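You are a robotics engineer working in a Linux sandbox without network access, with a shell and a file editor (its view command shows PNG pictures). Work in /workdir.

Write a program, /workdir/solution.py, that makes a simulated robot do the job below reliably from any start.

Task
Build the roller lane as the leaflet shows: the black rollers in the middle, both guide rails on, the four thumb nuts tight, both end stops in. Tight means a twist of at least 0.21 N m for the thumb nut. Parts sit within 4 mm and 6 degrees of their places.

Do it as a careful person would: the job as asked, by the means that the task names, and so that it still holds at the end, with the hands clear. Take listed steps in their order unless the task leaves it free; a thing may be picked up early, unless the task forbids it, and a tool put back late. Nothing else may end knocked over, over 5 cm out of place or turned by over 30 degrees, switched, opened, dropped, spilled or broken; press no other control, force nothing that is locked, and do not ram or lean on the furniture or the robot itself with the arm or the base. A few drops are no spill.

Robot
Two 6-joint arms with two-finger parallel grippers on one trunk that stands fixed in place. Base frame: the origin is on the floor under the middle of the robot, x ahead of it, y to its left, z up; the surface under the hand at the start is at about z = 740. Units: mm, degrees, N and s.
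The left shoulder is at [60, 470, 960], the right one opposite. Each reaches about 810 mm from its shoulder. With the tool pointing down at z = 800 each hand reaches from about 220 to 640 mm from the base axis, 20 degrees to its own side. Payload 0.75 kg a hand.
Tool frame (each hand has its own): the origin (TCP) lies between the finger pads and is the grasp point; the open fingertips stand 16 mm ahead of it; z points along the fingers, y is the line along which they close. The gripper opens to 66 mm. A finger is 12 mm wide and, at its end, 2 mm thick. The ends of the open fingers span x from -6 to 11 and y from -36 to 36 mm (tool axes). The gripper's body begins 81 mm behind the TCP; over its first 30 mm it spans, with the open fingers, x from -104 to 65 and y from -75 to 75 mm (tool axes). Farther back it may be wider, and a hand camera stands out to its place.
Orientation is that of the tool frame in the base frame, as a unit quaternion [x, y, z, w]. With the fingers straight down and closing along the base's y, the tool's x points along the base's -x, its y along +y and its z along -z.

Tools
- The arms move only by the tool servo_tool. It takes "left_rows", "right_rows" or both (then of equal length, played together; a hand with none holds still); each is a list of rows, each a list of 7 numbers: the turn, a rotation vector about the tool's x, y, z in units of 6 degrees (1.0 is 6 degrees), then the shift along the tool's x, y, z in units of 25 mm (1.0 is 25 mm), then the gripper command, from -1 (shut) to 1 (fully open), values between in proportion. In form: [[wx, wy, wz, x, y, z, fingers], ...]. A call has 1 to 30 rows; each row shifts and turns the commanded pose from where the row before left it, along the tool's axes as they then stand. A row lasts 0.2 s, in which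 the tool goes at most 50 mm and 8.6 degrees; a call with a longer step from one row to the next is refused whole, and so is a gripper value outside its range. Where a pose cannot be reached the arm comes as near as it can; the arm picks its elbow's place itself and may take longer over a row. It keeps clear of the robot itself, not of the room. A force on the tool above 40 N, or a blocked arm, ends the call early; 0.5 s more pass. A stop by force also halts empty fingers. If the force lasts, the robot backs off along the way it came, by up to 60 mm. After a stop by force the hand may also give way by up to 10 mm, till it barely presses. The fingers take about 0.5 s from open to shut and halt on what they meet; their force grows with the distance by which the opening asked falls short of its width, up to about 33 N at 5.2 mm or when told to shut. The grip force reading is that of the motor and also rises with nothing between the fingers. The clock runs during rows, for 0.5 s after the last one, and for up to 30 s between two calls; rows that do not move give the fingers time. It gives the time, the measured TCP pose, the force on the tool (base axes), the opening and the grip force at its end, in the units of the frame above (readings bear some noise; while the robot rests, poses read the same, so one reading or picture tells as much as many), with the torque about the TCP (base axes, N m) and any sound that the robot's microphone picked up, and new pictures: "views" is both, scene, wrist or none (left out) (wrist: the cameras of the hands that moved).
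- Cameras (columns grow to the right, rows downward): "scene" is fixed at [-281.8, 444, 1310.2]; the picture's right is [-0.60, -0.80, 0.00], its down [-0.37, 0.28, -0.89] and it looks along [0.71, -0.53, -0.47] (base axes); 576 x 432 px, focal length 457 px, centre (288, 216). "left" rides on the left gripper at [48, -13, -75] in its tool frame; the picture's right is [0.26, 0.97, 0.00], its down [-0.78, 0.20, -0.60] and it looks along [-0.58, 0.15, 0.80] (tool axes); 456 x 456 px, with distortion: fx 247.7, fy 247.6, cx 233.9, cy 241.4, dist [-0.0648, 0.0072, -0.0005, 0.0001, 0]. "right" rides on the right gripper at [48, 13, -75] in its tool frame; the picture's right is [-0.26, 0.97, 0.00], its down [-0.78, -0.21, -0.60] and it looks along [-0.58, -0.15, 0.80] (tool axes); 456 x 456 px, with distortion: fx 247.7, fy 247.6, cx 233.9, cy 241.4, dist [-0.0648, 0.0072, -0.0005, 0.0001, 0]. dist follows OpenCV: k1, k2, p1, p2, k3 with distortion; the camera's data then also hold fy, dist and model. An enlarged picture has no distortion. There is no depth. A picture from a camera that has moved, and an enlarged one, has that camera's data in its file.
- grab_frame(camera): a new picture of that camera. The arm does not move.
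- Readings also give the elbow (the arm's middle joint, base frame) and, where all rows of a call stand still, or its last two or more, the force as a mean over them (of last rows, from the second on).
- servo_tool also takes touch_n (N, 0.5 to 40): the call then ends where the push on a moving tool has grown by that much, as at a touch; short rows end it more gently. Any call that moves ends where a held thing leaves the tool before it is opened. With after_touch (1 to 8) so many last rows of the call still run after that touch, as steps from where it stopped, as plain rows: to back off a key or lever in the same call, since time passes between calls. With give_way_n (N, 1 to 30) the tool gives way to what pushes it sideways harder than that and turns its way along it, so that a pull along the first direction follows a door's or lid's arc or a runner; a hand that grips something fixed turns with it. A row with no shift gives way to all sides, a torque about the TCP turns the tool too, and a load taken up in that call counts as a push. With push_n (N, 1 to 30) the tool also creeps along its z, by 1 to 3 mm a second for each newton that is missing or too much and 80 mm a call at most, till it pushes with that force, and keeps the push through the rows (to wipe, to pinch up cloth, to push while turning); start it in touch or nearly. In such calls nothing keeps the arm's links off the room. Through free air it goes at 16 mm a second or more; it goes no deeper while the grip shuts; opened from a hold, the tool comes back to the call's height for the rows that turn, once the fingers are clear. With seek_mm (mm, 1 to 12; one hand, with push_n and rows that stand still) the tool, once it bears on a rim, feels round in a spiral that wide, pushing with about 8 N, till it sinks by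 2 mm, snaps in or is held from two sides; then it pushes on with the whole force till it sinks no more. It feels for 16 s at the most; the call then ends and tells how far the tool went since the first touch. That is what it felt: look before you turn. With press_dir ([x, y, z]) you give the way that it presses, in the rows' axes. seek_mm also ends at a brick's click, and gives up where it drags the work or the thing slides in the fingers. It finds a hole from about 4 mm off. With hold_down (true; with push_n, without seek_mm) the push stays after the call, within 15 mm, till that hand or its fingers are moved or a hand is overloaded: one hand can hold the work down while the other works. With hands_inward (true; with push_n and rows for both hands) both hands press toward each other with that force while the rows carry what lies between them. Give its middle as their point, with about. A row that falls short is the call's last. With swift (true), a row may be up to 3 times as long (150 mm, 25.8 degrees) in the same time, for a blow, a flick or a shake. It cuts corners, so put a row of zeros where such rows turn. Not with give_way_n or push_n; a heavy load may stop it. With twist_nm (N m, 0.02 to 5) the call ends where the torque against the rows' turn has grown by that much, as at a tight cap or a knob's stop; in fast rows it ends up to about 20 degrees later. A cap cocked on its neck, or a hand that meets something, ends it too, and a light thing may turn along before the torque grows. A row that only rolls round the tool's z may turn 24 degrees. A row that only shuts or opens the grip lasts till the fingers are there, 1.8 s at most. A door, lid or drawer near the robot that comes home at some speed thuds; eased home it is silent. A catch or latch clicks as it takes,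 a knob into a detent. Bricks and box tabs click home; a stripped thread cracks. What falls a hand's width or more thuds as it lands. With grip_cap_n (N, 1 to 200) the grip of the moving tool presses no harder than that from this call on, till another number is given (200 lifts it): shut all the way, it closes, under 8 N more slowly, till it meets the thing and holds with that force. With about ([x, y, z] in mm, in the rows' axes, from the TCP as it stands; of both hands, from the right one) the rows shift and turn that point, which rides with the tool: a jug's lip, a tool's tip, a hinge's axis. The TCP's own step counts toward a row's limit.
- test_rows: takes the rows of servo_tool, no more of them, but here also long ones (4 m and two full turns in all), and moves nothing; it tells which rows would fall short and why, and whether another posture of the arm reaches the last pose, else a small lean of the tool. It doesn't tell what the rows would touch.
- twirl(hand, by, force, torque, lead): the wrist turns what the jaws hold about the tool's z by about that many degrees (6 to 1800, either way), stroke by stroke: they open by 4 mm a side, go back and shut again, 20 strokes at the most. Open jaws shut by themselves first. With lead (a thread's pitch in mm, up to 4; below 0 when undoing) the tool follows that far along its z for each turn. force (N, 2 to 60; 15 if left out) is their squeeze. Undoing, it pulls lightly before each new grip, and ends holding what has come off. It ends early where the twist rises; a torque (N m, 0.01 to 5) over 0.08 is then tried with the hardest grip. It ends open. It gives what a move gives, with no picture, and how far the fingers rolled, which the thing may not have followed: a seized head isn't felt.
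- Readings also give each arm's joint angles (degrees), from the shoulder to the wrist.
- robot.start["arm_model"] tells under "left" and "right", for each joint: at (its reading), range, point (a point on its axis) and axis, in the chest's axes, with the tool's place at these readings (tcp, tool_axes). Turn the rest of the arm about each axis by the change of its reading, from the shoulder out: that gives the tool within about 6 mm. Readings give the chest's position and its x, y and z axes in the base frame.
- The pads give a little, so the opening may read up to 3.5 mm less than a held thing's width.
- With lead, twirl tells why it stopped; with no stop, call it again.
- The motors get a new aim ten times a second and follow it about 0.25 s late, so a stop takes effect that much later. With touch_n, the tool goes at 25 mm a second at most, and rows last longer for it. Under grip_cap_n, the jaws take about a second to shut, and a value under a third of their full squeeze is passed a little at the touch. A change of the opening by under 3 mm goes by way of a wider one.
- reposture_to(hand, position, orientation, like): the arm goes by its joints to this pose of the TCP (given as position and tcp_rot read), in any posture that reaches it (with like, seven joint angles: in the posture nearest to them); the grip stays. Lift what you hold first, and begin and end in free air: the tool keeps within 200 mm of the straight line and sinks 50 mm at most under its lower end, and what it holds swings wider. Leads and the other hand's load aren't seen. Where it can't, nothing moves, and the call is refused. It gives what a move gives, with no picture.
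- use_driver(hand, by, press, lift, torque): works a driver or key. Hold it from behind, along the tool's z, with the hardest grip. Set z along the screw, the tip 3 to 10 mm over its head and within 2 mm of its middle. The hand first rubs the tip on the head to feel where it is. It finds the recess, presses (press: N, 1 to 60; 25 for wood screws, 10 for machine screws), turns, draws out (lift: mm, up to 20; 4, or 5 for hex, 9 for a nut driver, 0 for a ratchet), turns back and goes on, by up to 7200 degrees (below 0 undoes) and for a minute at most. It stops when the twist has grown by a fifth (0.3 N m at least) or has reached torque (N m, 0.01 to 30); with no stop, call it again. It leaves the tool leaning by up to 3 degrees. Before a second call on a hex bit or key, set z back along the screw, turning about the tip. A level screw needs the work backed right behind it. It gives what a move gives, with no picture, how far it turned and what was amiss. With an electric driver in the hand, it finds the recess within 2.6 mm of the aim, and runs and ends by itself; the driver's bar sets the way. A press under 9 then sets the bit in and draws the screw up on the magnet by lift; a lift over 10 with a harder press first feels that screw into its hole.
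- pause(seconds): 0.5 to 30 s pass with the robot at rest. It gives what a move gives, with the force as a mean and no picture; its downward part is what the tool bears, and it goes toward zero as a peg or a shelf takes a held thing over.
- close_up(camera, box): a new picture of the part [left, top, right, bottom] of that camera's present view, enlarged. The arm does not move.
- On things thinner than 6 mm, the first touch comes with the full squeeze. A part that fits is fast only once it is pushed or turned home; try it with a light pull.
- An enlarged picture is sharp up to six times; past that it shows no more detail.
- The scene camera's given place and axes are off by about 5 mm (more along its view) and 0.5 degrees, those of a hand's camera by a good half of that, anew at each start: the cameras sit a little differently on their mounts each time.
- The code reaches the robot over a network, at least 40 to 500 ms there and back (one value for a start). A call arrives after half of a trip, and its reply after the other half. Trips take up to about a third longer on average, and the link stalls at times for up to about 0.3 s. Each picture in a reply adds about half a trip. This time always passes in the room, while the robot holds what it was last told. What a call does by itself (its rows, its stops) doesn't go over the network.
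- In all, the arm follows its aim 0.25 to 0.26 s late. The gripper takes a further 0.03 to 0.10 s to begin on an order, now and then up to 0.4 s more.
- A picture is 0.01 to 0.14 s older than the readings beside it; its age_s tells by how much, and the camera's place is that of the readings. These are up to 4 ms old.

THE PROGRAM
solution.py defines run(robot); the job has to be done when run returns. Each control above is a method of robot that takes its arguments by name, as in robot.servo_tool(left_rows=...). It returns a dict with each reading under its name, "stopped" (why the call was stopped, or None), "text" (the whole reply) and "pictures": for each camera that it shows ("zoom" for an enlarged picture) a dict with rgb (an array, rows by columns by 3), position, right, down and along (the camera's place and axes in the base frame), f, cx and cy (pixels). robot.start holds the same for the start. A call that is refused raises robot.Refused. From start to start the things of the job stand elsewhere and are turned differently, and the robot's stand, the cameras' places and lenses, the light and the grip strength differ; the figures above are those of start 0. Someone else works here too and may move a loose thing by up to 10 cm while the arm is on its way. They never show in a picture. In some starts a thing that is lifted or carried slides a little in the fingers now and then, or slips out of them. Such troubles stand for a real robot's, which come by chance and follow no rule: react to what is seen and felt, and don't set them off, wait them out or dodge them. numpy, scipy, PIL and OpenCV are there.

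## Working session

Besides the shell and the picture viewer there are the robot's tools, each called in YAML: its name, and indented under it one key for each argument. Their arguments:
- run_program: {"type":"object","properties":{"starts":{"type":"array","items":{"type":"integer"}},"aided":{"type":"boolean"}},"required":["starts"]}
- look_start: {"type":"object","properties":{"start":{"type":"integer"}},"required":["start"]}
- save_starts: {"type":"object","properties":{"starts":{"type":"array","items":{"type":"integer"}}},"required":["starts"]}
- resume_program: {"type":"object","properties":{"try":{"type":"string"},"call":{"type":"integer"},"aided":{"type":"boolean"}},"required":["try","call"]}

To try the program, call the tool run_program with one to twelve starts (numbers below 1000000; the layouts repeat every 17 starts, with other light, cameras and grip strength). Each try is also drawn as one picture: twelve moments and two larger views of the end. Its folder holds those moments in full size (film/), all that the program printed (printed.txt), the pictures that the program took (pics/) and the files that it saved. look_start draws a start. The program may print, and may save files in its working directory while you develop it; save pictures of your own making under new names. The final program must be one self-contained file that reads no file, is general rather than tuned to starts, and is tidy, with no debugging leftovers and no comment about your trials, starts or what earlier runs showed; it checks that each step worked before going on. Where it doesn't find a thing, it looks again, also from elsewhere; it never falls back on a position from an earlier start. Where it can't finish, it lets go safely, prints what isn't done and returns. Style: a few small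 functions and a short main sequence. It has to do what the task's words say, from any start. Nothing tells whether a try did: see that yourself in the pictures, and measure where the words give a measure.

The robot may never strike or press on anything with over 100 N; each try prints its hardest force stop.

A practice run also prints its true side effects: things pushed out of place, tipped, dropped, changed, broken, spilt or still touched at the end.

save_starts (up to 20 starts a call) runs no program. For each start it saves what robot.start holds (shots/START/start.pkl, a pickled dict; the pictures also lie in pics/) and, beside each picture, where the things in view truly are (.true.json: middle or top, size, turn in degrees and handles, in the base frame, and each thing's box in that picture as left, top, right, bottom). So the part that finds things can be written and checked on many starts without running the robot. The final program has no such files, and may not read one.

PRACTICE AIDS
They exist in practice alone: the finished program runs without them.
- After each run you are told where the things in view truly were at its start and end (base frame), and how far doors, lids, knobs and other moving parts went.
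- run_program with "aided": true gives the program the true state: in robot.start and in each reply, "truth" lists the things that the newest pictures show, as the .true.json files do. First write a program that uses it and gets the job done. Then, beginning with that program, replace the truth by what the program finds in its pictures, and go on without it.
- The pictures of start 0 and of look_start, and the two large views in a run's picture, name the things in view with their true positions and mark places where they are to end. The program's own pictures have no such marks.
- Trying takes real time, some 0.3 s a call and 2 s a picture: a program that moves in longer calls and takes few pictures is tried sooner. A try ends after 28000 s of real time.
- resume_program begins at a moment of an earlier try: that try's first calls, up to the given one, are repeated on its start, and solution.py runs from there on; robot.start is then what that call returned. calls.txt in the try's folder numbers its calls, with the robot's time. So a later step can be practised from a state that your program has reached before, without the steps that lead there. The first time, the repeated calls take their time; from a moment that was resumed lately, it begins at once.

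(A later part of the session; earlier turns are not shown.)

```bash
cd /workdir; cat src/h_hand.py src/i_carry.py
```

```text
# ---------------------------------------------------------------- grips and seats

def spun(axis, angles, cost=0.0, about=(0, 0, 0)):
    """Turns of a part about an axis through a point, each with what it costs."""
    return [(cost * abs(a), pose(about) @ pose(rotation=turn(axis, a)) @ pose(np.negative(about))) for a in angles]


def combined(first, second):
    return [(a + b, s @ t) for a, s in first for b, t in second]


def grips_along(places, height, leans, far, steep):
    grips = [((x / far) ** 2 + (lean / steep) ** 2, grip([x, 0, height], lean)) for x in places for lean in leans]
    return sorted(grips, key=lambda g: g[0])


class Kind:
    """How one kind of part is handled: its grips, the turns that leave it the same, and the points that must fit."""

    def __init__(self, thickness, opening, grips, turns, points, rocking=((0.0, pose()),)):
        self.thickness, self.opening, self.grips, self.turns = thickness, opening, grips, turns
        self.points, self.picks = np.array(points, float), combined(turns, rocking)


FLIPS = spun(Z, (0, 180))
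ROLLER = Kind(2 * ROLLER_RADIUS, OPEN, grips_along((0, -15, -30), 0, (-15, 0, 12, 24, 36, 45), 25, 40),
              combined(FLIPS, spun(X, range(-48, 49, 8), 1 / 60)), [(-BAR_X, 0, 0), (BAR_X, 0, 0)])
KINDS = {"steel": ROLLER, "black": ROLLER,
         "rail": Kind(5, 22, grips_along((0, -30, 30, -55, -75, -90, -99), 26, (-25, -12, 0, 15, 30, 40, 48), 60, 60), FLIPS,
                      [(-STUD_Y, 0, 0), (STUD_Y, 0, 0)], spun(X, (0, 7, -7, 14, -14), .12, (0, 0, 26))),
         "stop": Kind(4, 22, grips_along((0, -30, 30, -60), 66, (-15, 0, 15, 30, 45), 70, 60), FLIPS,
                      [(-80, 0, 25), (80, 0, 25)], spun(X, (0, 3, -3, 6, -6), .3, (0, 0, 66))),
         "nut": Kind(2 * NUT_RADIUS, 40, [((lean / 60) ** 2, grip([0, 0, 12 + lean / 14], lean)) for lean in (0, 15, 25, 35, 42, 48, 54)],
                     spun(Z, range(0, 360, 15)), [(0, 0, 0)])}


class Seat:
    """A place for a part, in lane axes. The part comes to it from hover, meets its rim and is in at depth, all above it."""

    def __init__(self, name, kind, local, rim=0.0, hover=22.0, depth=1.0, turns=None, grips=None, giver=None):
        self.name, self.kind, self.local, self.rim, self.hover, self.depth = name, kind, local, rim, hover, depth
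        self.turns, self.grips, self.giver = turns or KINDS[kind].turns, grips or KINDS[kind].grips, giver


def rail_turns():
    """A rail also goes over its studs while it is rolled onto one edge of its foot."""
    rolled = spun(X, [0] + [s * a for a in (5, 9, 12, 14, 16, 17, 18, 19, 20, 22) for s in (1, -1)], 1 / 7, (0, 0, RAIL_FOOT / 2))
    return combined(FLIPS, [(cost ** 2, shifted(t, 12 * abs(t[2, 1]) * Z)) for cost, t in rolled])


ROLLER_SEATS = [Seat(f"{kind} roller {k + 1}", kind, pose([0, NOTCHES[k], AXLE_Z]), 10, 42)
                for k, kind in enumerate(("steel", "black", "black", "steel"))]
RAIL_SEATS = [Seat(f"{row} guide rail", "rail", pose([x, 0, BAR_TOP], ALONG), 21, 40, turns=rail_turns())
              for row, x in (("far", BAR_X), ("near", -BAR_X))]
NUT_SEATS = [Seat(f"{row} {side} thumb nut", "nut", pose([x, y, BAR_TOP + RAIL_FOOT]), 16.5, 32, 9.5)
             for side, y in (("right", -STUD_Y), ("left", STUD_Y)) for row, x in (("far", BAR_X), ("near", -BAR_X))]
STOP_SEATS = [Seat(f"{side} end stop", "stop", pose([0, y, STOP_Z]), 48, 62) for side, y in (("left", SLOT_Y), ("right", -SLOT_Y))]
SEATS = ROLLER_SEATS + RAIL_SEATS + NUT_SEATS + STOP_SEATS


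def spare_seats(cell, part):
    """Free places in which a part can be left for a while."""
    kind, frame = part.kind, cell.frame.pose
    if kind in ("nut", "rail"):
        spots = [(x, y) for x in (-165, -210) for y in range(-400, 201, 50)] + [(0, -205), (0, 205)]
        others = Hull(corners_of(*((b.solids, b.pose) for b in [cell.frame, cell.stands] + cell.parts if b is not part)))
        places = [pose([x, y, 0], ALONG) for x, y in spots]
        rooms = [Hull(corners_of((SHAPES[kind], frame @ place))).distances(others, frame[:3, :3]).min() for place in places]
        return [Seat("table", kind, place, turns=[(cost + max(45 - room, 0) / 20, t) for cost, t in KINDS[kind].turns])
                for place, room in zip(places, rooms) if room > 18]
    if kind == "stop":
        seats = [Seat("holder", kind, place, 16, 32) for place in HOLDER]
    else:
        seats = [Seat("notch", kind, seat.local, seat.rim, seat.hover) for seat in ROLLER_SEATS]
        seats += [Seat("rack", kind, place, 6, 35) for place in RACK]
    return [s for s in seats if all(gap(frame @ s.local, p.pose)[0] > 30 for p in cell.parts if not p.parent or p.parent is cell.frame)]


def meetings(cell, part):
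    """Where a hand can hold out a roller or an end stop by one end, for the other hand to take."""
    if part.kind in ("nut", "rail"):
        return []
    height, grips = (66, (-30, -60)) if part.kind == "stop" else (0, (-15, -30))
    middle = apply(inv(cell.frame.pose), cell.left.shoulder / 2 + cell.right.shoulder / 2)
    local = [middle[0] + 265, middle[1], 165 - height]
    seats = [Seat("hand", part.kind, pose(local, turn(Z, -90 * arm.side)), hover=0, turns=spun(X, (0, 15, -15), .02, height * Z),
                  grips=grips_along(grips, height, (36, 45), 50, 100), giver=arm) for arm in cell.arms if not arm.other.held]
    return [s for s in seats if np.linalg.norm(apply(cell.frame.pose, local) - part.position) > 30]


# ---------------------------------------------------------------- choosing a move

class Move:
    """An arm takes a part with a grip and sets it in a seat; first and last are the part's turns at both ends."""

    def __init__(self, cost=np.inf, arm=None, part=None, seat=None, hold=None, first=None, last=None):
        self.cost, self.arm, self.part, self.seat, self.hold, self.first, self.last = cost, arm, part, seat, hold, first, last

    def __lt__(self, other):
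        return self.cost < other.cost


def easiest(arm, hold, where, turns, rise, obstacles, width, limit, *load):
    """Among the turns of a part at a place, the one in which the arm holds it best, and its cost."""
    options = []
    for cost, t in turns:
        tool = where @ t @ hold
        if cost < limit:
            cost += arm.strain(tool, *load)
        if cost < limit:
            options.append((cost + arm.strain(shifted(tool, rise * Z), *load) / 2, len(options), t, tool))
    for cost, _, t, tool in sorted(o for o in options if o[0] < limit):
        room = min(arm.clearance(shifted(tool, up * way_out(tool)), obstacles, width) for up in (0, 15))
        if room > 1.5:
            return cost + max(5 - room, 0) / 4, t
    return np.inf, None


def choose(arm, part, seat, source=None, limit=np.inf):
    """The cheapest way for an arm to bring a part, from where it is or from a source, into a seat."""
    cell, kind, mass, best = arm.cell, KINDS[part.kind], MASSES[part.kind], Move(limit)
    held = arm.held is part and source is None
    at_seat = cell.obstacles(arm, [part], with_other=False)
    at_source = cell.obstacles(arm, [part], with_other=arm.other.held is part and source is None)
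    for cost, hold in [(0.0, inv(part.local))] if held else seat.grips:
        more, last = easiest(arm, hold, cell.frame.pose @ seat.local, seat.turns, seat.hover, at_seat,
                             kind.thickness + 10, best.cost - cost, mass)
        cost, first = cost + more, None
        if not held and cost < best.cost:
            more, first = easiest(arm, hold, part.pose if source is None else source, kind.picks, 35, at_source,
                                  kind.opening, best.cost - cost, mass, LIFTS)
            cost += more
        best = min(best, Move(cost, arm, part, seat, hold, first, last))
    return best if best.arm else Move()


def cheapest(cell, parts, seat, limit=np.inf):
    best = Move(limit)
    for part in parts:
        for arm in cell.arms:
            if arm.held in (None, part) and seat.giver in (None, arm):
                best = min(best, choose(arm, part, seat, limit=best.cost))
    return best if best.arm else Move()


def plan(cell, seat):
    """The next move toward filling a seat: into it, or to a place where the part can be taken anew."""
    parts = [p for p in cell.parts if p.kind == seat.kind and p not in cell.built.values()]
    parts = [p for p in parts if p in (cell.left.held, cell.right.held)] or parts
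    if not parts:
        raise Trouble(f"no part is known for the {seat.name}")
    best = cheapest(cell, parts, seat)
    for detour, stages in ((1.5, meetings), (2.5, spare_seats)):
        onward = [(choose(arm, parts[0], seat, cell.frame.pose @ stage.local, best.cost - detour), stage)
                  for stage in stages(cell, parts[0]) for arm in cell.arms if arm is not stage.giver and best.cost > detour]
        for later, stage in sorted((o for o in onward if o[0].arm), key=lambda o: o[0].cost):
            move = cheapest(cell, parts, stage, best.cost - detour - later.cost)
            move.cost += detour + later.cost
            best = min(best, move)
    if best.arm is None:
        raise Trouble(f"no hand can bring a part to the place of the {seat.name}")
    return best


# ---------------------------------------------------------------- taking and placing

def holds(arm, part):
    return abs(arm.opening - KINDS[part.kind].thickness) < 4.5 and arm.opening > 1.5


def slide(arm, goal, width=None, step=6.0):
    """Moves a tool along a straight line near things."""
    if arm.play(arm.line(goal, step), width):
        raise Trouble(f"the {arm.name} hand was stopped")


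def let_go(arm):
    """Opens the fingers a little and draws them off."""
    arm.held = None
    arm.relax()
    arm.set_fingers(min(arm.opening + 12, OPEN))
    slide(arm, shifted(arm.pose, 35 * way_out(arm.pose)))


def sight(arm, part):
    """Looks from close by whether a part, and what lies round it, still are where they were."""
    cell, believed, count = arm.cell, part.pose, len(arm.cell.parts)
    if part is arm.other.held:
        there = locate(cell, close_looks(arm, part), part, (3, .5, 3, 1.5, 4, 1))
    else:
        near = [p for p in cell.on(None) if p is not part
                and np.linalg.norm(np.vstack(corners_of((p.solids, p.pose))) - part.position, axis=1).min() < 130]
        edges = confirm(cell, [cell.picture(arm)], [part] + near)
        if part.kind == "rail" and part in cell.parts and gap(believed, part.pose)[0] > 3:
            cell.forget(part)
        show(edges, "pick")  #dbg
        trace("sight", part.kind, to_twist(inv(believed) @ part.pose), agreement(edges, part), error_of(cell, part))  #dbg
        there = len(cell.parts) == count
    if not there:
        raise Trouble("things are not where they were")


def take(move):
    """Grips a part, from the table or from the other hand, and lifts it."""
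    arm, part, kind = move.arm, move.part, KINDS[move.part.kind]
    tool = lambda up: shifted(part.pose @ move.first @ move.hold, up * way_out(part.pose @ move.first @ move.hold))
    if arm.other.held is not part:
        park(arm.other)
    arm.width = OPEN
    travel(arm, next((tool(up) for up in (65, 50) if arm.strain(tool(up)) < np.inf), tool(35)))
    sight(arm, part)
    slide(arm, tool(28), kind.opening, 8)
    arm.settle(tool(28), 1.5)
    sight(arm, part)
    slide(arm, tool(4), step=5)
    arm.correct(arm.goal, [PAD])
    slide(arm, tool(0))
    arm.settle(tool(0))
    if np.linalg.norm(arm.miss(tool(0), [PAD])) > 4:
        raise Trouble(f"the fingers do not get down to the {part.kind}")
    arm.set_fingers(0)
    trace("gripped", part.kind, to_twist(inv(tool(0)) @ arm.pose), arm.opening)  #dbg
    if not holds(arm, part):
        arm.cell.forget(part)
        raise Trouble(f"the fingers missed the {part.kind}")
    up = shifted(tool(0), 35 * Z)
    slid = to_twist(move.hold @ inv(arm.pose) @ part.pose @ move.first) * [1, 0, 1, 0, 1, 0]
    part.local, part.parent, arm.held = inv(move.hold) @ from_twist(slid), arm.tool, part
    if arm.other.held is part:
        let_go(arm.other)
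        park(arm.other)
    else:
        slide(arm, up, step=5)


def wiggle(arm, points, radius):
    """Joint steps that take the points round a small circle, and swing a long part to and fro."""
    arms = apply(arm.pose, points)
    across = cross(Z, arms - arms.mean(0)) / max(np.ptp(arms, axis=0).max() / 2, 1)
    return [arm.steps(points, radius * (np.cos(a) * X + np.sin(a) * Y + np.sin(1.5 * a) * across), shoulder_cost=30)
            for a in np.arange(16) * np.pi / 4]


def lower(arm, seat, where, press=8.0):
    """Lowers the held part straight into a seat, feeling round where it rests on the rim. Tells whether it went in."""
    part = arm.held
    goal, points = where @ inv(part.local), apply(part.local, KINDS[part.kind].points)
    height = lambda: -arm.miss(goal, points)[:, 2].mean()
    level = (apply(arm.goal, points) - apply(goal, points))[:, 2].mean()
    lag, waits, stalls = 0.0, 0, 0
    while height() > seat.depth + 2.5 * (stalls > 0):
        before, off = height(), np.linalg.norm(arm.miss(goal, points)[:, :2], axis=1).max()
        free = before > seat.rim - 2.5
        arm.correct(shifted(goal, before * Z), points, .6 if free else .45, 0 if free else .8, shoulder_cost=15)
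        if before > seat.rim + 2:
            lag = min(before - level, 20)
        if seat.rim + 1 < before < seat.rim + 6 and off > (.8 if seat.kind in ("nut", "rail") else 1.4) and waits < 5:
            waits += 1
        else:
            level = max(level - np.clip((before - seat.rim - 4) / 2, 2.5, 6), before - lag - press)
        q = arm.angles(shifted(goal, level * Z))
        path = [q + step for step in wiggle(arm, points, .7 + .3 * stalls)] if stalls else []
        if stalls > 7 or arm.play(path + [q]) or not holds(arm, part) or off > 12:
            return False
        pressing = before - lag - level > press - .5
        stalls = stalls + 1 if pressing and before - height() < .7 else 0
        trace("   down %.1f h %.1f lag %.1f stalls %d" % (level, height(), lag, stalls), arm.miss(goal, points)[:, :2].ravel())  #dbg
    return True


def misfit(part, where, seat):
    """How far a part is from sitting in a seat: sideways and in height (mm), and in tilt (degrees)."""
    points = KINDS[part.kind].points
    miss = min((apply(part.pose, points) - apply(where @ t, points) for _, t in FLIPS), key=np.linalg.norm)
    axis = 0 if part.kind in ("steel", "black") else 2
    tilt = np.degrees(np.arccos(min(abs(part.pose[:3, axis] @ where[:3, axis]), 1)))
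    return np.linalg.norm(miss[:, :2], axis=1).max(), miss[:, 2].max() - seat.depth, tilt


def place(move):
    """Sets the held part in its seat, lets go and looks whether it sits there."""
    arm, part, seat, cell = move.arm, move.part, move.seat, move.arm.cell
    home = cell.frame.pose @ seat.local
    where = home @ move.last
    hover = lambda: shifted(where, seat.hover * Z) @ inv(part.local)
    park(arm.other)
    travel(arm, hover())
    if seat.hover == 0:
        return
    look_at(arm.other, apply(shifted(where, seat.rim * Z), KINDS[part.kind].points) - 6 * X)
    if not locate(cell, close_looks(arm, part), part, (3, .5, 3, 1.5, 4, 1)):
        raise Trouble(f"the {part.kind} is not seen in the fingers")
    trace("in hand", error_of(cell, part))  #dbg
    if arm.strain(hover()) + arm.strain(where @ inv(part.local)) == np.inf:
        raise Trouble(f"the {part.kind} has slid in the fingers")
    slide(arm, hover())
    if not lower(arm, seat, where):
        raise Trouble(f"the {part.kind} does not go in")
    part.put(shifted(home, (seat.depth - 1) * Z) @ min((t for _, t in KINDS[part.kind].turns), key=lambda t: gap(t, move.last)[1]), None, part.cov)
    let_go(arm)
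    if not locate(cell, close_looks(arm, part), part, (1.5, 1.5, 3, 2, 2, .7)):
        cell.forget(part)
        raise Trouble(f"the {part.kind} did not stay where it was put")
    sideways, high, tilt = misfit(part, home, seat)
    trace("PLACED", seat.name, sideways, high, tilt, error_of(cell, part))  #dbg
    if seat.name != "table":
        if sideways > 4.5 or high > 2 or tilt > 5:
            raise Trouble(f"the {part.kind} does not sit right")
        part.put(part.pose, cell.frame, part.cov)
    if seat in SEATS:
        cell.built[seat] = part


def carry_out(move):
    trace("MOVE", move.arm.name, move.part.kind, move.part.position, "->", move.seat.name, move.seat.local[:3, 3], "cost", move.cost, "grip", move.hold[0, 3], np.degrees(np.arcsin(move.hold[0, 2])), "tilt", np.degrees(np.arccos(move.last[2, 2])), "call", move.arm.cell.n)  #dbg
    if move.arm.held is not move.part:
        take(move)
    place(move)


def put_aside(cell, part):
    """Brings a part to the handiest free place."""
    best = Move()
    for spare in spare_seats(cell, part):
        best = min(best, cheapest(cell, [part], spare, best.cost))
    if best.arm is None:
        raise Trouble(f"there is no place to leave the {part.kind}")
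    carry_out(best)
```

```bash
cd /workdir; cat src/j_nut.py src/k_main.py; cat dev/tools.py dev/x_far.py dev/ed.py
```

```text
# ---------------------------------------------------------------- turning a nut

TIGHT = .21


class Wrench:
    """A hand that turns a nut on its stud, stroke by stroke, by orbiting round it."""

    def __init__(self, arm, home, hold):
        self.arm, self.home, self.hold = arm, home, hold
        self.first, self.length = self.widest_arc()

    def pose(self, height, angle):
        return shifted(self.home, height * Z) @ pose(rotation=turn(Z, angle)) @ self.hold

    def widest_arc(self, step=5):
        """The first angle and the length of the best stroke."""
        arm, costs = self.arm, []
        nuts = [p for p in arm.cell.parts if gap(p.pose, self.home)[0] < 20]
        obstacles = arm.cell.obstacles(arm, nuts, with_other=False)
        for angle in range(0, 360, step):
            low, high = self.pose(0, angle), self.pose(14, angle)
            cost = max(arm.strain(low), arm.strain(high))
            costs.append(cost if cost < 1.2 and arm.clearance(low, obstacles, KINDS["nut"].opening) > 1 else np.inf)
        for count in range(130 // step, 3, -1):
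            sums = sum(np.roll(costs, k) for k in range(count + 1))
            if sums.min() < np.inf:
                return step * int(sums.argmin()), step * count
        return 0, 0

    def stroke(self, height, length, width=0.0):
        """Grips the nut, turns it clockwise, lets go and swings back. Returns the twist that it met."""
        arm, first, wide = self.arm, self.first - (self.length - length) / 2, KINDS["nut"].opening
        angles = np.linspace(first, first - length, int(length / 7.5) + 2)
        path = [arm.angles(self.pose(max(height - PITCH * (first - a) / 360, 0), a)) for a in angles]
        start, again = self.pose(max(height, 0), first), self.pose(max(height - PITCH * length / 360, 0), first)
        if np.linalg.norm(arm.miss(start, [PAD])) > 2.2 or gap(arm.goal, start)[1] > 3:
            slide(arm, start, wide)
            arm.settle(start, 2.2, tries=4)
        stopped = arm.play(path[:1] * 3 + path[1:], width)
        gripped, twist = arm.opening, arm.torque[2]
        trace("   stroke h %.1f len %d op %.1f twist %.2f lag %.1f" % (height, length, gripped, twist, to_twist(self.pose(height, first - length) @ inv(arm.pose))[5]), arm.miss(self.pose(max(height, 0), first - length), [PAD])[0])  #dbg
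        if stopped or abs(gripped - max(width, KINDS["nut"].thickness)) > 4.5:
            raise Trouble("the fingers lost the nut")
        if arm.play(path[-1:] * 3 + path[-2:0:-1] + [arm.angles(again)], wide):
            raise Trouble("the fingers caught on the nut")
        arm.correct(again, [PAD], .5, shoulder_cost=2.5)
        return twist

    def run_down(self, height, short=45):
        """Turns the nut down from a height, at last in short strokes. Tells whether it then resists as a tight one does."""
        while height > .7:
            self.stroke(height, self.length)
            height -= PITCH * self.length / 360
        short, twists = min(short, self.length), []
        friction = np.mean([self.stroke(height, short, KINDS["nut"].opening) for _ in range(2)])
        while height > -1.5:
            twists.append(self.stroke(height, short) - friction)
            height -= PITCH * short / 360
            if len(twists) > 2 and min(twists[-3:]) > TIGHT:
                return True
        return False

    def inspect(self, nut):
        """Looks, from just above it, how high the nut is over its seat."""
        arm, above = self.arm, self.pose(nut.position[2] - self.home[2, 3] + 22, self.first - self.length / 2)
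        if gap(arm.goal, above)[0] < 40:
            slide(arm, shifted(arm.goal, (above[2, 3] - arm.goal[2, 3]) * Z))
        else:
            travel(arm, above)
        if not locate(arm.cell, close_looks(arm, nut, helped=False), nut, (.5, .5, 3, .5, .5, .1)):
            arm.cell.forget(nut)
            raise Trouble("the nut is not seen on its stud")
        height = nut.position[2] - self.home[2, 3]
        trace("HEIGHT", height, error_of(arm.cell, nut))  #dbg
        nut.put(shifted(self.home, max(height, 0) * Z), nut.parent, nut.cov)
        return height


def tighten(cell, seat):
    """Runs a nut down its stud till it sits on the rail and resists with the twist that is asked for."""
    nut, home = cell.built[seat], cell.frame.pose @ seat.local
    options = [(Wrench(arm, home, hold), cost) for arm in cell.arms for cost, hold in KINDS["nut"].grips]
    wrench = max(options, key=lambda o: o[0].length - 15 * o[1])[0]
    if not wrench.length:
        raise Trouble(f"no hand can turn the {seat.name}")
    trace("WRENCH", wrench.arm.name, wrench.first, wrench.length, np.degrees(np.arcsin(wrench.hold[0, 2])), "call", cell.n)  #dbg
    park(wrench.arm.other)
    wrench.arm.width = KINDS["nut"].opening
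    height = wrench.inspect(nut)
    slide(wrench.arm, wrench.pose(height + 22, wrench.first))
    resists = wrench.run_down(height)
    nut.put(home, nut.parent, nut.cov)
    if wrench.inspect(nut) > 1.3 or not resists:
        raise Trouble(f"the {seat.name} is not tight yet")
    cell.tight.add(seat)


# ---------------------------------------------------------------- the job

def recover(cell):
    """Draws the hands away from the work, and finds again what was lost."""
    for arm in cell.arms:
        if arm.held and not holds(arm, arm.held):
            cell.forget(arm.held)
            arm.held = None
        if arm.clearance(arm.pose, cell.obstacles(arm), load=arm.held) < 12:
            if arm.held:
                arm.play(arm.line(shifted(arm.pose, 40 * Z), 5))
            else:
                let_go(arm)
    if cell.missing():
        survey(cell)


def insist(cell, step, *arguments, tries=5):
    """Does a step, recovering and trying again where it goes wrong."""
    for attempt in range(tries):
        try:
            if attempt:
                recover(cell)
            return step(cell, *arguments)
        except Trouble as trouble:
            trace("TROUBLE", trouble, "call", cell.n)  #dbg
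            if attempt == tries - 1:
                raise


def empty_hands(cell, but=None):
    """Puts down what the hands hold, but for one kind of part."""
    for arm in cell.arms:
        if arm.held and arm.held.kind != but:
            put_aside(cell, arm.held)


def clear_frame(cell):
    """Takes out of the frame what the rollers would cover."""
    empty_hands(cell)
    for part in cell.on(None):
        if (np.abs(apply(inv(cell.frame.pose), part.position)[:2]) < (BAR_X, SLOT_Y - 10)).all():
            put_aside(cell, part)


def fill(cell, seat):
    empty_hands(cell, but=seat.kind)
    for _ in range(4):
        if seat not in cell.built:
            carry_out(plan(cell, seat))
    if seat not in cell.built:
        raise Trouble(f"the {seat.name} does not get to its place")
    if seat in NUT_SEATS:
        tighten(cell, seat)


def withdraw(cell):
    """Puts down what the hands still hold, and takes them clear."""
    empty_hands(cell)
    for arm in cell.arms:
        park(arm)


def build(cell):
    find_station(cell)
    sort_rollers(cell)
    insist(cell, survey)
    insist(cell, clear_frame)
    for seat in SEATS:
        insist(cell, fill, seat)


def run(robot):
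    cell = Cell(robot)
    for stage in (build, lambda cell: insist(cell, withdraw)):
        try:
            stage(cell)
        except Trouble as trouble:
            print("Stopped:", trouble)
    undone = [seat.name for seat in SEATS if seat not in cell.built or (seat in NUT_SEATS and seat not in cell.tight)]
    print("Not done: " + ", ".join(undone) if undone else "The roller lane is built.")

import pickle, time, os
np.set_printoptions(precision=2, suppress=True, linewidth=170)
LOG=[]
def dump(): pickle.dump(LOG,open('log.pkl','wb'))
def down(yaw=0,lean=(0,0)):
    return Rotation.from_rotvec(np.radians([lean[1],-lean[0],0])).as_matrix()@turn(Z,yaw)@np.diag([-1.,1,-1])
def draw(e,scale=1.0,text=None):
    im=cv2.resize(e.picture.raw.astype(np.uint8),None,fx=scale,fy=scale,interpolation=cv2.INTER_CUBIC)
    err=e.error() if hasattr(e,'found') else np.zeros(len(e.pixels)); q=getattr(e,'quality',np.ones(len(err)))
    for p,r,w in zip(e.pixels,err,q):
        c=(0,255,0) if w>.3 and abs(r)<1 else (255,160,0) if w>.3 else (255,0,255)
        cv2.circle(im,tuple(np.round(((p+.5)*scale-.5)*8).astype(int)),8,c,-1,cv2.LINE_AA,3)
    if text: cv2.putText(im,text,(3,14),0,.45,(0,255,255),1,cv2.LINE_AA)
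    return im
def sheet(ims,name,cols=4):
    h=max(i.shape[0] for i in ims); w=max(i.shape[1] for i in ims)
    W=np.zeros((h*((len(ims)+cols-1)//cols),w*cols,3),np.uint8)
    for j,i in enumerate(ims): W[j//cols*h:j//cols*h+i.shape[0],j%cols*w:j%cols*w+i.shape[1]]=i
    cv2.imwrite(name,W[:,:,::-1])
def campose(c):
    R=np.c_[c['right'],c['down'],c['along']]; u,_,v=np.linalg.svd(R); return pose(c['position'],u@v)

SHEET=[]; NOW=[0]
def show(edges,tag):
    for k,e in enumerate(edges): cv2.imwrite('ov_%04d_%d.jpg'%(NOW[0],k),draw(e,text=tag+' %.2f %d'%agreement([e])+' #%d'%NOW[0])[:,:,::-1],[cv2.IMWRITE_JPEG_QUALITY,88])
def trace(*a):
    def f(x):
        if isinstance(x,(list,tuple)): return '['+' '.join(f(y) for y in x)+']'
        if isinstance(x,(float,np.floating)): return '%.2f'%x
        return str(x)
    with open('trace.txt','a') as o: print(*map(f,a),file=o)
def truth_of(cell,name,near):
    name={'steel':'roller','black':'roller'}.get(name,name)
    T=[t for t in getattr(cell,'last_truth',[]) if name in t['name']]
    if not T: return None
    t=min(T,key=lambda t:np.linalg.norm(np.array(t['centre'])-near)); return t['centre'],t['yaw'],t.get('tilt')
_call=Cell.call
def call(self,tool,**a):
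    r=_call(self,tool,**a); self.n=NOW[0]=getattr(self,'n',0)+1
    if r.get('truth') and r.get('pictures'):
        if getattr(self,'truth_n',-9)!=self.n-1: self.last_truth=[]
        self.last_truth=self.last_truth+r['truth']; self.truth_n=self.n
    self.last=r
    if 'left_position' in r:
        LOG.append(dict(n=self.n,tool=tool,t=r.get('t'),stopped=r.get('stopped'),args={k:v for k,v in a.items() if 'rows' not in k},
            **{x.name:dict(rows=len(a.get(x.name+'_rows',[])),c=joints(x.shoulder,x.command),way=x.way.copy(),q=x.q.copy(),qi=joints(x.shoulder,x.read),target=x.target.copy(),F=x.force.copy(),M=x.torque.copy(),
               held=x.held.kind if x.held else None,op=x.opening,width=x.width,pose=x.pose.copy(),shoulder=x.shoulder) for x in self.arms}))
    if r.get('stopped'): trace('   STOP',self.n,tool,r['stopped'])
    if 'out of reach' in r.get('text','') or 'fall short' in r.get('text',''): trace('   REACH',self.n,tool,[l[:300] for l in r['text'].split('\n') if 'out of reach' in l or 'fall short' in l])
    if 'sound' in r.get('text',''): trace('   SOUND',self.n,[l for l in r['text'].split('\n') if 'sound' in l])
    return r
Cell.call=call
def save_sheets():
    for k,i in enumerate(SHEET): cv2.imwrite(f'ov_{k:03d}.jpg',i[:,:,::-1],[cv2.IMWRITE_JPEG_QUALITY,88])
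Cell.n=0
def error_of(cell,part):
    """estimate minus truth of the part's centre, lane offset removed"""
    if not getattr(cell,'last_truth',None): return ''
    c=apply(part.pose,{'rail':[0,0,18],'stop':[0,0,41.5],'nut':[0,0,9.4]}.get(part.kind,[0,0,0]))
    T=cell.robot.start['truth']; R=[t for t in T if 'roller' in t['name']]
    r1=min(R,key=lambda t:t['centre'][0])['centre']; C=np.array([r1[0]+167,r1[1]-335,740.])
    c=apply(inv(cell.frame.pose),c)+C; t=truth_of(cell,part.kind,c)
    return '' if t is None else ['err',c-t[0],'true',np.array(t[0])-C,t[1],t[2]]
def report(cell):
    for p in cell.on(None): trace('   know',p.kind,apply(inv(cell.frame.pose),p.position),to_twist(p.pose)[3:],error_of(cell,p))
_run=run
def run(robot):
    t=time.process_time()
    try: _run(robot)
    except Exception:
        import traceback; trace('CRASH',traceback.format_exc()); print('CRASH')
    finally: dump(); trace('END calls',NOW[0],'cpu',time.process_time()-t); save_sheets()

def state_of(cell):
    names={id(cell.frame):'frame',id(cell.left.tool):'left',id(cell.right.tool):'right'}
    return dict(frame=cell.frame.local.copy(),scene=(cell.scene_camera.local.copy(),cell.scene_camera.cov),
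        arms={a.name:dict(tool=a.tool.local.copy(),cov=a.tool.cov.copy(),camera=a.camera.local.copy(),opening=a.opening,q=a.q.copy(),read=a.read.copy(),mean=a.slack.mean.copy(),scov=a.slack.cov.copy(),held=cell.parts.index(a.held) if a.held in cell.parts else None) for a in cell.arms},
        parts=[(p.kind,p.local.copy(),names.get(id(p.parent)),p.cov) for p in cell.parts],built={s.name:cell.parts.index(p) for s,p in cell.built.items()})
def snap(cell,pictures,part,tag,**more):
    who=lambda p:'scene' if p.camera is cell.scene_camera else 'left' if p.camera is cell.left.camera else 'right'
    pics=[dict(who=who(p),png=cv2.imencode('.png',p.raw.astype(np.uint8))[1],f=p.scale[0],fy=p.scale[1],cx=p.centre[0]+PIXEL_MIDDLE,cy=p.centre[1]+PIXEL_MIDDLE,dist=p.dist) for p in pictures]
    T=cell.robot.start.get('truth')
    pickle.dump(dict(state=state_of(cell),pics=pics,part=cell.parts.index(part) if part in cell.parts else None,truth=getattr(cell,'last_truth',None),start_truth=T,**more),open('snap_%04d_%s.pkl'%(cell.n,tag),'wb'))
_locate=locate
def locate(cell,pictures,part,doubt,*a,**k):
    snap(cell,pictures,part,'locate',doubt=doubt); return _locate(cell,pictures,part,doubt,*a,**k)
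_confirm=confirm
def confirm(cell,pictures,parts,*a,**k):
    snap(cell,pictures,parts[0] if parts else None,'confirm',parts=[cell.parts.index(p) for p in parts]); return _confirm(cell,pictures,parts,*a,**k)
def build(cell):
    find_station(cell)
    sort_rollers(cell)
    insist(cell, survey)
    for seat in RAIL_SEATS[:1]+[NUT_SEATS[0],NUT_SEATS[2]]+STOP_SEATS:
        try: insist(cell, fill, seat, tries=3)
        except Trouble: pass
import os
def sub(p,a,b):
    p='/workdir/src/'+[f for f in sorted(os.listdir('/workdir/src')) if f.startswith(p)][0]
    s=open(p).read(); assert s.count(a)==1,(p,a,s.count(a)); open(p,'w').write(s.replace(a,b))
```

```bash
cd /workdir; grep -vE "^travel|   down|know|candidate|stroke|^align|^sight|hunted|^dark" runs/023_start2/trace.txt | cut -c1-260; echo ------; grep -vE "^travel|   down|know|candidate|stroke|^align|^sight|hunted|^dark" runs/023_start10/trace.txt | cut -c1-260
```

```text
MOVE right rail [ 402.64 -172.36  739.52] -> far guide rail [90.  0. 60.] cost 2.14 grip -34.51 40.00 tilt 5.00 call 28
gripped rail [ 0.05  0.79  0.71 -0.52 -0.26 -0.44] 5.50
locate rail [-0.41 -0.08  2.45 -1.54 -0.58 -0.38] [[0.35 89] [0.60 154] [0.70 121]]
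in hand [err [ 0.18 -1.76  0.37] true [ 86.  17. 107.] -90.00 4]
locate rail [ 1.17  0.69 -0.03 -0.37 -0.02 -0.05] [[0.72 119] [0.79 167] [0.88 168]]
PLACED far guide rail 1.43 -0.98 0.37 [err [ 0.19  0.16 -0.03] true [89.  1. 78.] -90.00 0]
MOVE right nut [ 321.94 -473.23  739.96] -> far right thumb nut [  90. -150.   64.] cost 0.06 grip -0.17 15.00 tilt 0.00 call 72
gripped nut [ 0.47 -0.75  0.09 -0.56 -0.54 -0.44] 26.20
locate nut [-0.72  0.9   1.28  0.   -0.4   0.04] [[0.97 78] [0.84 44] [0.75 63]]
in hand [err [ 0.4  -0.17 -0.23] true [  85. -150.   96.] -12.00 0]
locate nut [ 0.13  0.19 -0.94  0.17  0.11 -0.04] [[0.91 92] [0.51 51] [0.84 103]]
PLACED far right thumb nut 0.23 -1.94 0.20 [err [ 0.14  0.16 -0.04] true [  90. -150.   81.] -13.00 0]
WRENCH right 85 130 15.00 call 107
locate nut [ 0.07 -0.02 -0.21  0.04  0.06  0.  ] [[0.89 91] [0.63 43]]
HEIGHT 7.35 [err [ 0.23  0.14 -0.25] true [  90. -150.   81.] -13.00 0]
locate nut [-0.   -0.08 -0.01 -0.02  0.07  0.  ] [[0.97 102] [0.41 58]]
HEIGHT -0.01 [err [ 0.01 -0.07  0.39] true [  90. -150.   73.] -57.00 0]
TROUBLE the far right thumb nut is not tight yet call 185
WRENCH right 85 130 15.00 call 187
locate nut [ 0.02 -0.14 -0.03  0.04  0.06  0.  ] [[0.96 97] [0.43 51]]
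HEIGHT -0.03 [err [ 0.03 -0.14  0.37] true [  90. -150.   73.] -57.00 0]
locate nut [ 0.05 -0.12  0.01 -0.03  0.05  0.  ] [[0.94 103] [0.39 61]]
HEIGHT 0.01 [err [ 0.06 -0.12  0.41] true [  90. -150.   73.] -58.00 0]
MOVE right nut [ 408.53 -396.3   744.55] -> table [-165.  100.    0.] cost 3.26 grip 2.50 0.00 tilt 0.00 call 211
gripped nut [-0.47  0.38  1.03  0.2   0.54 -0.3 ] 26.60
locate nut [ 0.48 -0.05  2.18  0.06  0.47  0.01] [[0.70 94] [0.85 88] [0.80 70]]
in hand [err [-0.28  0.2  -0.06] true [-169.   93.   19.] -66.00 2]
locate nut [ 0.46 -0.28  0.32 -0.46 -0.05  0.03] [[0.91 112] [0.66 109] [0.76 127]]
PLACED table 0.53 -0.68 0.46 [err [0.2  0.45 0.72] true [-165.  100.    9.] -66.00 0]
MOVE left nut [384.37  -4.8  740.32] -> far left thumb nut [ 90. 150.  64.] cost 0.51 grip -4.83 42.00 tilt 0.00 call 247
gripped nut [ 1.82  0.37  1.45  0.12  0.35 -0.2 ] 26.60
locate nut [-0.25 -0.54 -0.86  0.35  0.33  0.05] [[0.73 59] [0.68 44] [0.87 23]]
in hand [err [-0.32  0.01  0.33] true [ 87. 153.  91.] -81.00 0]
locate nut [-0.07  0.19 -0.91  0.41  0.73  0.05] [[0.93 69] [0.64 76] [0.89 63]]
PLACED far left thumb nut 0.20 -1.91 0.84 [err [ 0.08  0.1  -0.01] true [ 90. 150.  81.] -82.00 0]
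WRENCH left 355 65 48.00 call 284
locate nut [ 0.04 -0.03 -0.    0.06 -0.04  0.  ] [[0.87 71] [0.59 63]]
HEIGHT 7.59 [err [ 0.1   0.06 -0.01] true [ 90. 150.  81.] -82.00 0]
locate nut [0.04 0.18 0.14 0.17 0.15 0.  ] [[0.74 80] [0.51 101]]
HEIGHT 0.11 [err [ 0.07 -0.1   0.51] true [ 90. 150.  73.] -111.00 0]
TROUBLE the far left thumb nut is not tight yet call 391
WRENCH left 355 65 48.00 call 393
locate nut [ 0.06  0.07 -0.03  0.11  0.22  0.  ] [[0.71 77] [0.44 78]]
HEIGHT 0.09 [err [0.11 0.06 0.49] true [ 90. 150.  73.] -111.00 0]
locate nut [0.11 0.1  0.06 0.11 0.17 0.  ] [[0.76 84] [0.55 110]]
HEIGHT -0.09 [err [ 0.4  -0.3   0.31] true [ 90. 150.  73.] -113.00 0]
TROUBLE the far left thumb nut is not tight yet call 431
WRENCH left 355 65 48.00 call 433
locate nut [0.03 0.02 0.14 0.04 0.13 0.  ] [[0.69 78] [0.40 72]]
TROUBLE the nut is not seen on its stud call 436
MOVE right stop [ 556.09 -445.26  745.  ] -> hand [-224.09  105.46   99.  ] cost 2.16 grip -33.86 36.00 tilt 0.00 call 436
gripped stop [-0.43 -0.7  -1.45 -0.14 -0.19 -0.04] 2.90
MOVE left stop [322.82  -4.97 826.85] -> left end stop [  0.  190.   12.5] cost 0.26 grip 35.00 -15.00 tilt 0.00 call 461
locate stop [ 0.34 -0.32  1.11 -0.02 -0.68 -0.29] [[0.97 100] [0.56 133] [0.95 95]]
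locate stop [-0.01 -0.16 -0.17 -0.01  0.13 -0.01] [[0.91 117] [0.56 132] [0.94 93]]
gripped stop [-0.26 -0.46  0.74  0.06 -0.47  0.14] 3.00
locate stop [ 0.78  0.82 -0.21  0.02 -0.15  0.38] [[0.99 90] [0.80 255] [0.89 109]]
in hand [err [-0.57 -0.28  0.27] true [ -2. 193. 104.] 90.00 1]
locate stop [-0.97 -0.31  0.99 -0.29  0.39 -0.49] [[0.90 135] [0.71 180] [0.89 129]]
PLACED left end stop 1.19 0.53 0.48 [err [-0.31  0.1   0.99] true [  1. 190.  54.] 90.00 0]
MOVE right stop [ 612.09 -445.26  745.  ] -> right end stop [   0.  -190.    12.5] cost 0.01 grip 2.50 0.00 tilt 0.00 call 521
gripped stop [-0.35  0.3   1.09  0.51 -0.23  0.01] 3.00
locate stop [ 1.36  0.03 -0.8  -0.17  0.02  0.03] [[1.00 90] [0.78 210] [0.97 134]]
in hand [err [-0.05  0.63  0.21] true [  -2. -195.  100.] 90.00 1]
locate stop [-1.09  0.6   0.13  2.55  0.   -0.19] [[0.64 118] [0.89 185] [0.90 133]]
PLACED right end stop 1.33 -0.88 2.55 [err [-0.09 -1.24 -0.91] true [  -1. -190.   55.] 90.00 4]
END calls 576 cpu 64.02
------
MOVE left rail [325.78  48.92 740.64] -> far guide rail [90.  0. 60.] cost 4.06 grip -79.51 40.00 tilt 5.00 call 34
gripped rail [ 0.52 -0.07  0.45  0.17 -0.05  0.08] 5.20
locate rail [-2.33  0.2  -0.64  0.68 -0.37 -0.11] [[0.75 93] [0.90 158] [0.87 158]]
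in hand [err [0.7  0.05 0.34] true [ 86.   5. 101.] -90.00 4]
locate rail [-1.03 -0.85  0.27  0.6   0.03 -0.04] [[0.66 118] [0.90 177] [0.94 161]]
PLACED far guide rail 1.41 -0.65 0.60 [err [-0.04  0.02  0.26] true [89.  1. 78.] -90.00 0]
MOVE right nut [ 365.3  -170.32  739.16] -> far right thumb nut [  90. -150.   64.] cost 0.34 grip -3.69 35.00 tilt 0.00 call 75
gripped nut [ 1.17  0.37  0.84 -0.45  0.09 -0.11] 26.70
locate nut [ 0.17  0.07 -1.42  0.14 -0.22  0.16] [[0.72 58] [0.88 26] [0.79 39]]
in hand [err [-0.01  0.18  0.05] true [  86. -152.   90.] -34.00 1]
locate nut [ 0.02  0.04 -0.95  0.22  0.24  0.01] [[0.85 73] [0.92 61] [0.86 63]]
PLACED far right thumb nut 0.05 -1.95 0.33 [err [ 0.05  0.04 -0.05] true [  90. -150.   81.] -34.00 0]
WRENCH right 75 85 42.00 call 110
locate nut [-0.21  0.03  0.08 -0.08  0.04 -0.  ] [[0.82 71] [0.89 53]]
HEIGHT 7.62 [err [-0.14 -0.03  0.02] true [  90. -150.   81.] -34.00 0]
locate nut [-0.17 -0.14  0.02 -0.08  0.1   0.  ] [[1.00 74] [0.85 62]]
HEIGHT 0.02 [err [-0.15 -0.13  0.42] true [  90. -150.   73.] -68.00 0]
MOVE left nut [577.29  62.97 739.22] -> far left thumb nut [ 90. 150.  64.] cost 0.41 grip -3.69 35.00 tilt 0.00 call 191
gripped nut [-0.69  1.18 -0.13  0.08  0.06 -0.44] 26.60
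locate nut [-0.75 -0.7   0.09  0.09  0.46  0.01] [[0.90 68] [0.72 32] [0.82 57]]
in hand [err [-0.34 -0.56  0.29] true [ 85. 154.  92.] 83.00 1]
locate nut [-0.43 -0.41 -0.52 -0.21  0.2  -0.  ] [[0.99 85] [0.97 40] [0.98 118]]
PLACED far left thumb nut 0.59 -1.52 0.29 [err [-0.39 -0.38  0.38] true [ 90. 150.  81.] 82.00 0]
WRENCH left 20 110 35.00 call 232
locate nut [-0.02  0.09  0.05  0.02  0.1  -0.  ] [[0.99 77] [0.97 30]]
HEIGHT 8.03 [err [-0.4  -0.29  0.43] true [ 90. 150.  81.] 82.00 0]
locate nut [-0.13 -0.12  0.27  0.01  0.09 -0.  ] [[0.90 98] [0.97 33]]
HEIGHT 0.27 [err [-0.12 -0.12  0.67] true [ 90. 150.  73.] 49.00 0]
MOVE right stop [ 556.39 -281.97  745.  ] -> hand [-224.29  -58.13   99.  ] cost 1.99 grip -33.86 36.00 tilt 0.00 call 297
gripped stop [-0.36  1.12  0.54 -0.24 -0.1  -0.01] 2.80
MOVE left stop [319.56  -0.3  833.83] -> left end stop [  0.  190.   12.5] cost 0.35 grip 35.00 -15.00 tilt 0.00 call 313
locate stop [ 0.42 -0.53 -0.23  0.02 -0.24 -0.17] [[1.00 104] [0.94 109] [1.00 93]]
locate stop [-0.17  0.02  0.14  0.02  0.08 -0.06] [[0.98 126] [0.93 105] [1.00 92]]
gripped stop [ 0.7  -0.06  0.01 -0.61 -0.42 -0.05] 3.10
locate stop [-0.75  0.07  0.75 -0.14  0.18 -0.13] [[0.99 84] [0.96 166] [0.92 120]]
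in hand [err [ 0.31  0.53 -0.04] true [ -2. 190. 103.] 90.00 1]
locate stop [-0.05 -0.44  1.   -0.33  0.   -0.08] [[0.62 116] [0.81 136] [0.87 125]]
PLACED left end stop 0.42 0.00 0.33 [err [0.05 0.21 1.  ] true [  0. 190.  54.] 90.00 0]
MOVE right stop [ 612.39 -281.97  745.  ] -> right end stop [   0.  -190.    12.5] cost 0.23 grip 5.00 -15.00 tilt 0.00 call 369
gripped stop [-0.2   0.34  1.12 -0.32  0.05  0.03] 3.20
locate stop [ 0.71  0.55 -0.41 -0.03 -0.29 -0.26] [[0.96 90] [0.80 193] [0.88 93]]
in hand [err [ 0.28 -0.38  0.65] true [  -6. -190.  108.] -90.00 1]
locate stop [-0.3   0.24  1.21  0.13 -0.02 -0.17] [[0.73 125] [0.94 186] [0.75 133]]
PLACED right end stop 0.52 0.23 0.13 [err [ 0.32 -0.15  1.21] true [   0. -190.   54.] -90.00 0]
END calls 437 cpu 45.60
```

```bash
cd /workdir; ls runs/023_start2 | grep -v -E "^ov_|^snap_"; cat runs/023_start2/printed.txt; ls runs/023_start2/film; cat ov.py mont.py
```

```text
calls.txt
film
film.png
log.pkl
pics
printed.txt
solution.py
trace.txt
Not done: steel roller 1, black roller 2, black roller 3, steel roller 4, near guide rail, near right thumb nut, far left thumb nut, near left thumb nut
00_0s.png
01_36s.png
02_82s.png
03_135s.png
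04_197s.png
05_289s.png
06_414s.png
07_571s.png
08_746s.png
09_924s.png
10_1084s.png
11_1211s.png
import sys; from mont import mont
d=sys.argv[1]; mont('/tmp/m.png',[f'runs/{d}/ov_{int(k):03d}.jpg' for k in sys.argv[4:]],int(sys.argv[2]),float(sys.argv[3]))
import sys
from PIL import Image, ImageDraw
def mont(out, files, cols=2, scale=1.0, label=True):
    ims=[Image.open(f).convert('RGB') for f in files]
    if scale!=1: ims=[i.resize((int(i.width*scale),int(i.height*scale)),Image.LANCZOS) for i in ims]
    w=max(i.width for i in ims); h=max(i.height for i in ims)
    rows=(len(ims)+cols-1)//cols
    W=Image.new('RGB',(w*cols,h*rows))
    for j,im in enumerate(ims):
        if label: ImageDraw.Draw(im).text((3,3),files[j].split('/')[-1],fill=(255,0,255))
        W.paste(im,((j%cols)*w,(j//cols)*h))
    W.save(out)
if __name__=='__main__':
    mont(sys.argv[1], sys.argv[4:], int(sys.argv[2]), float(sys.argv[3]))
```

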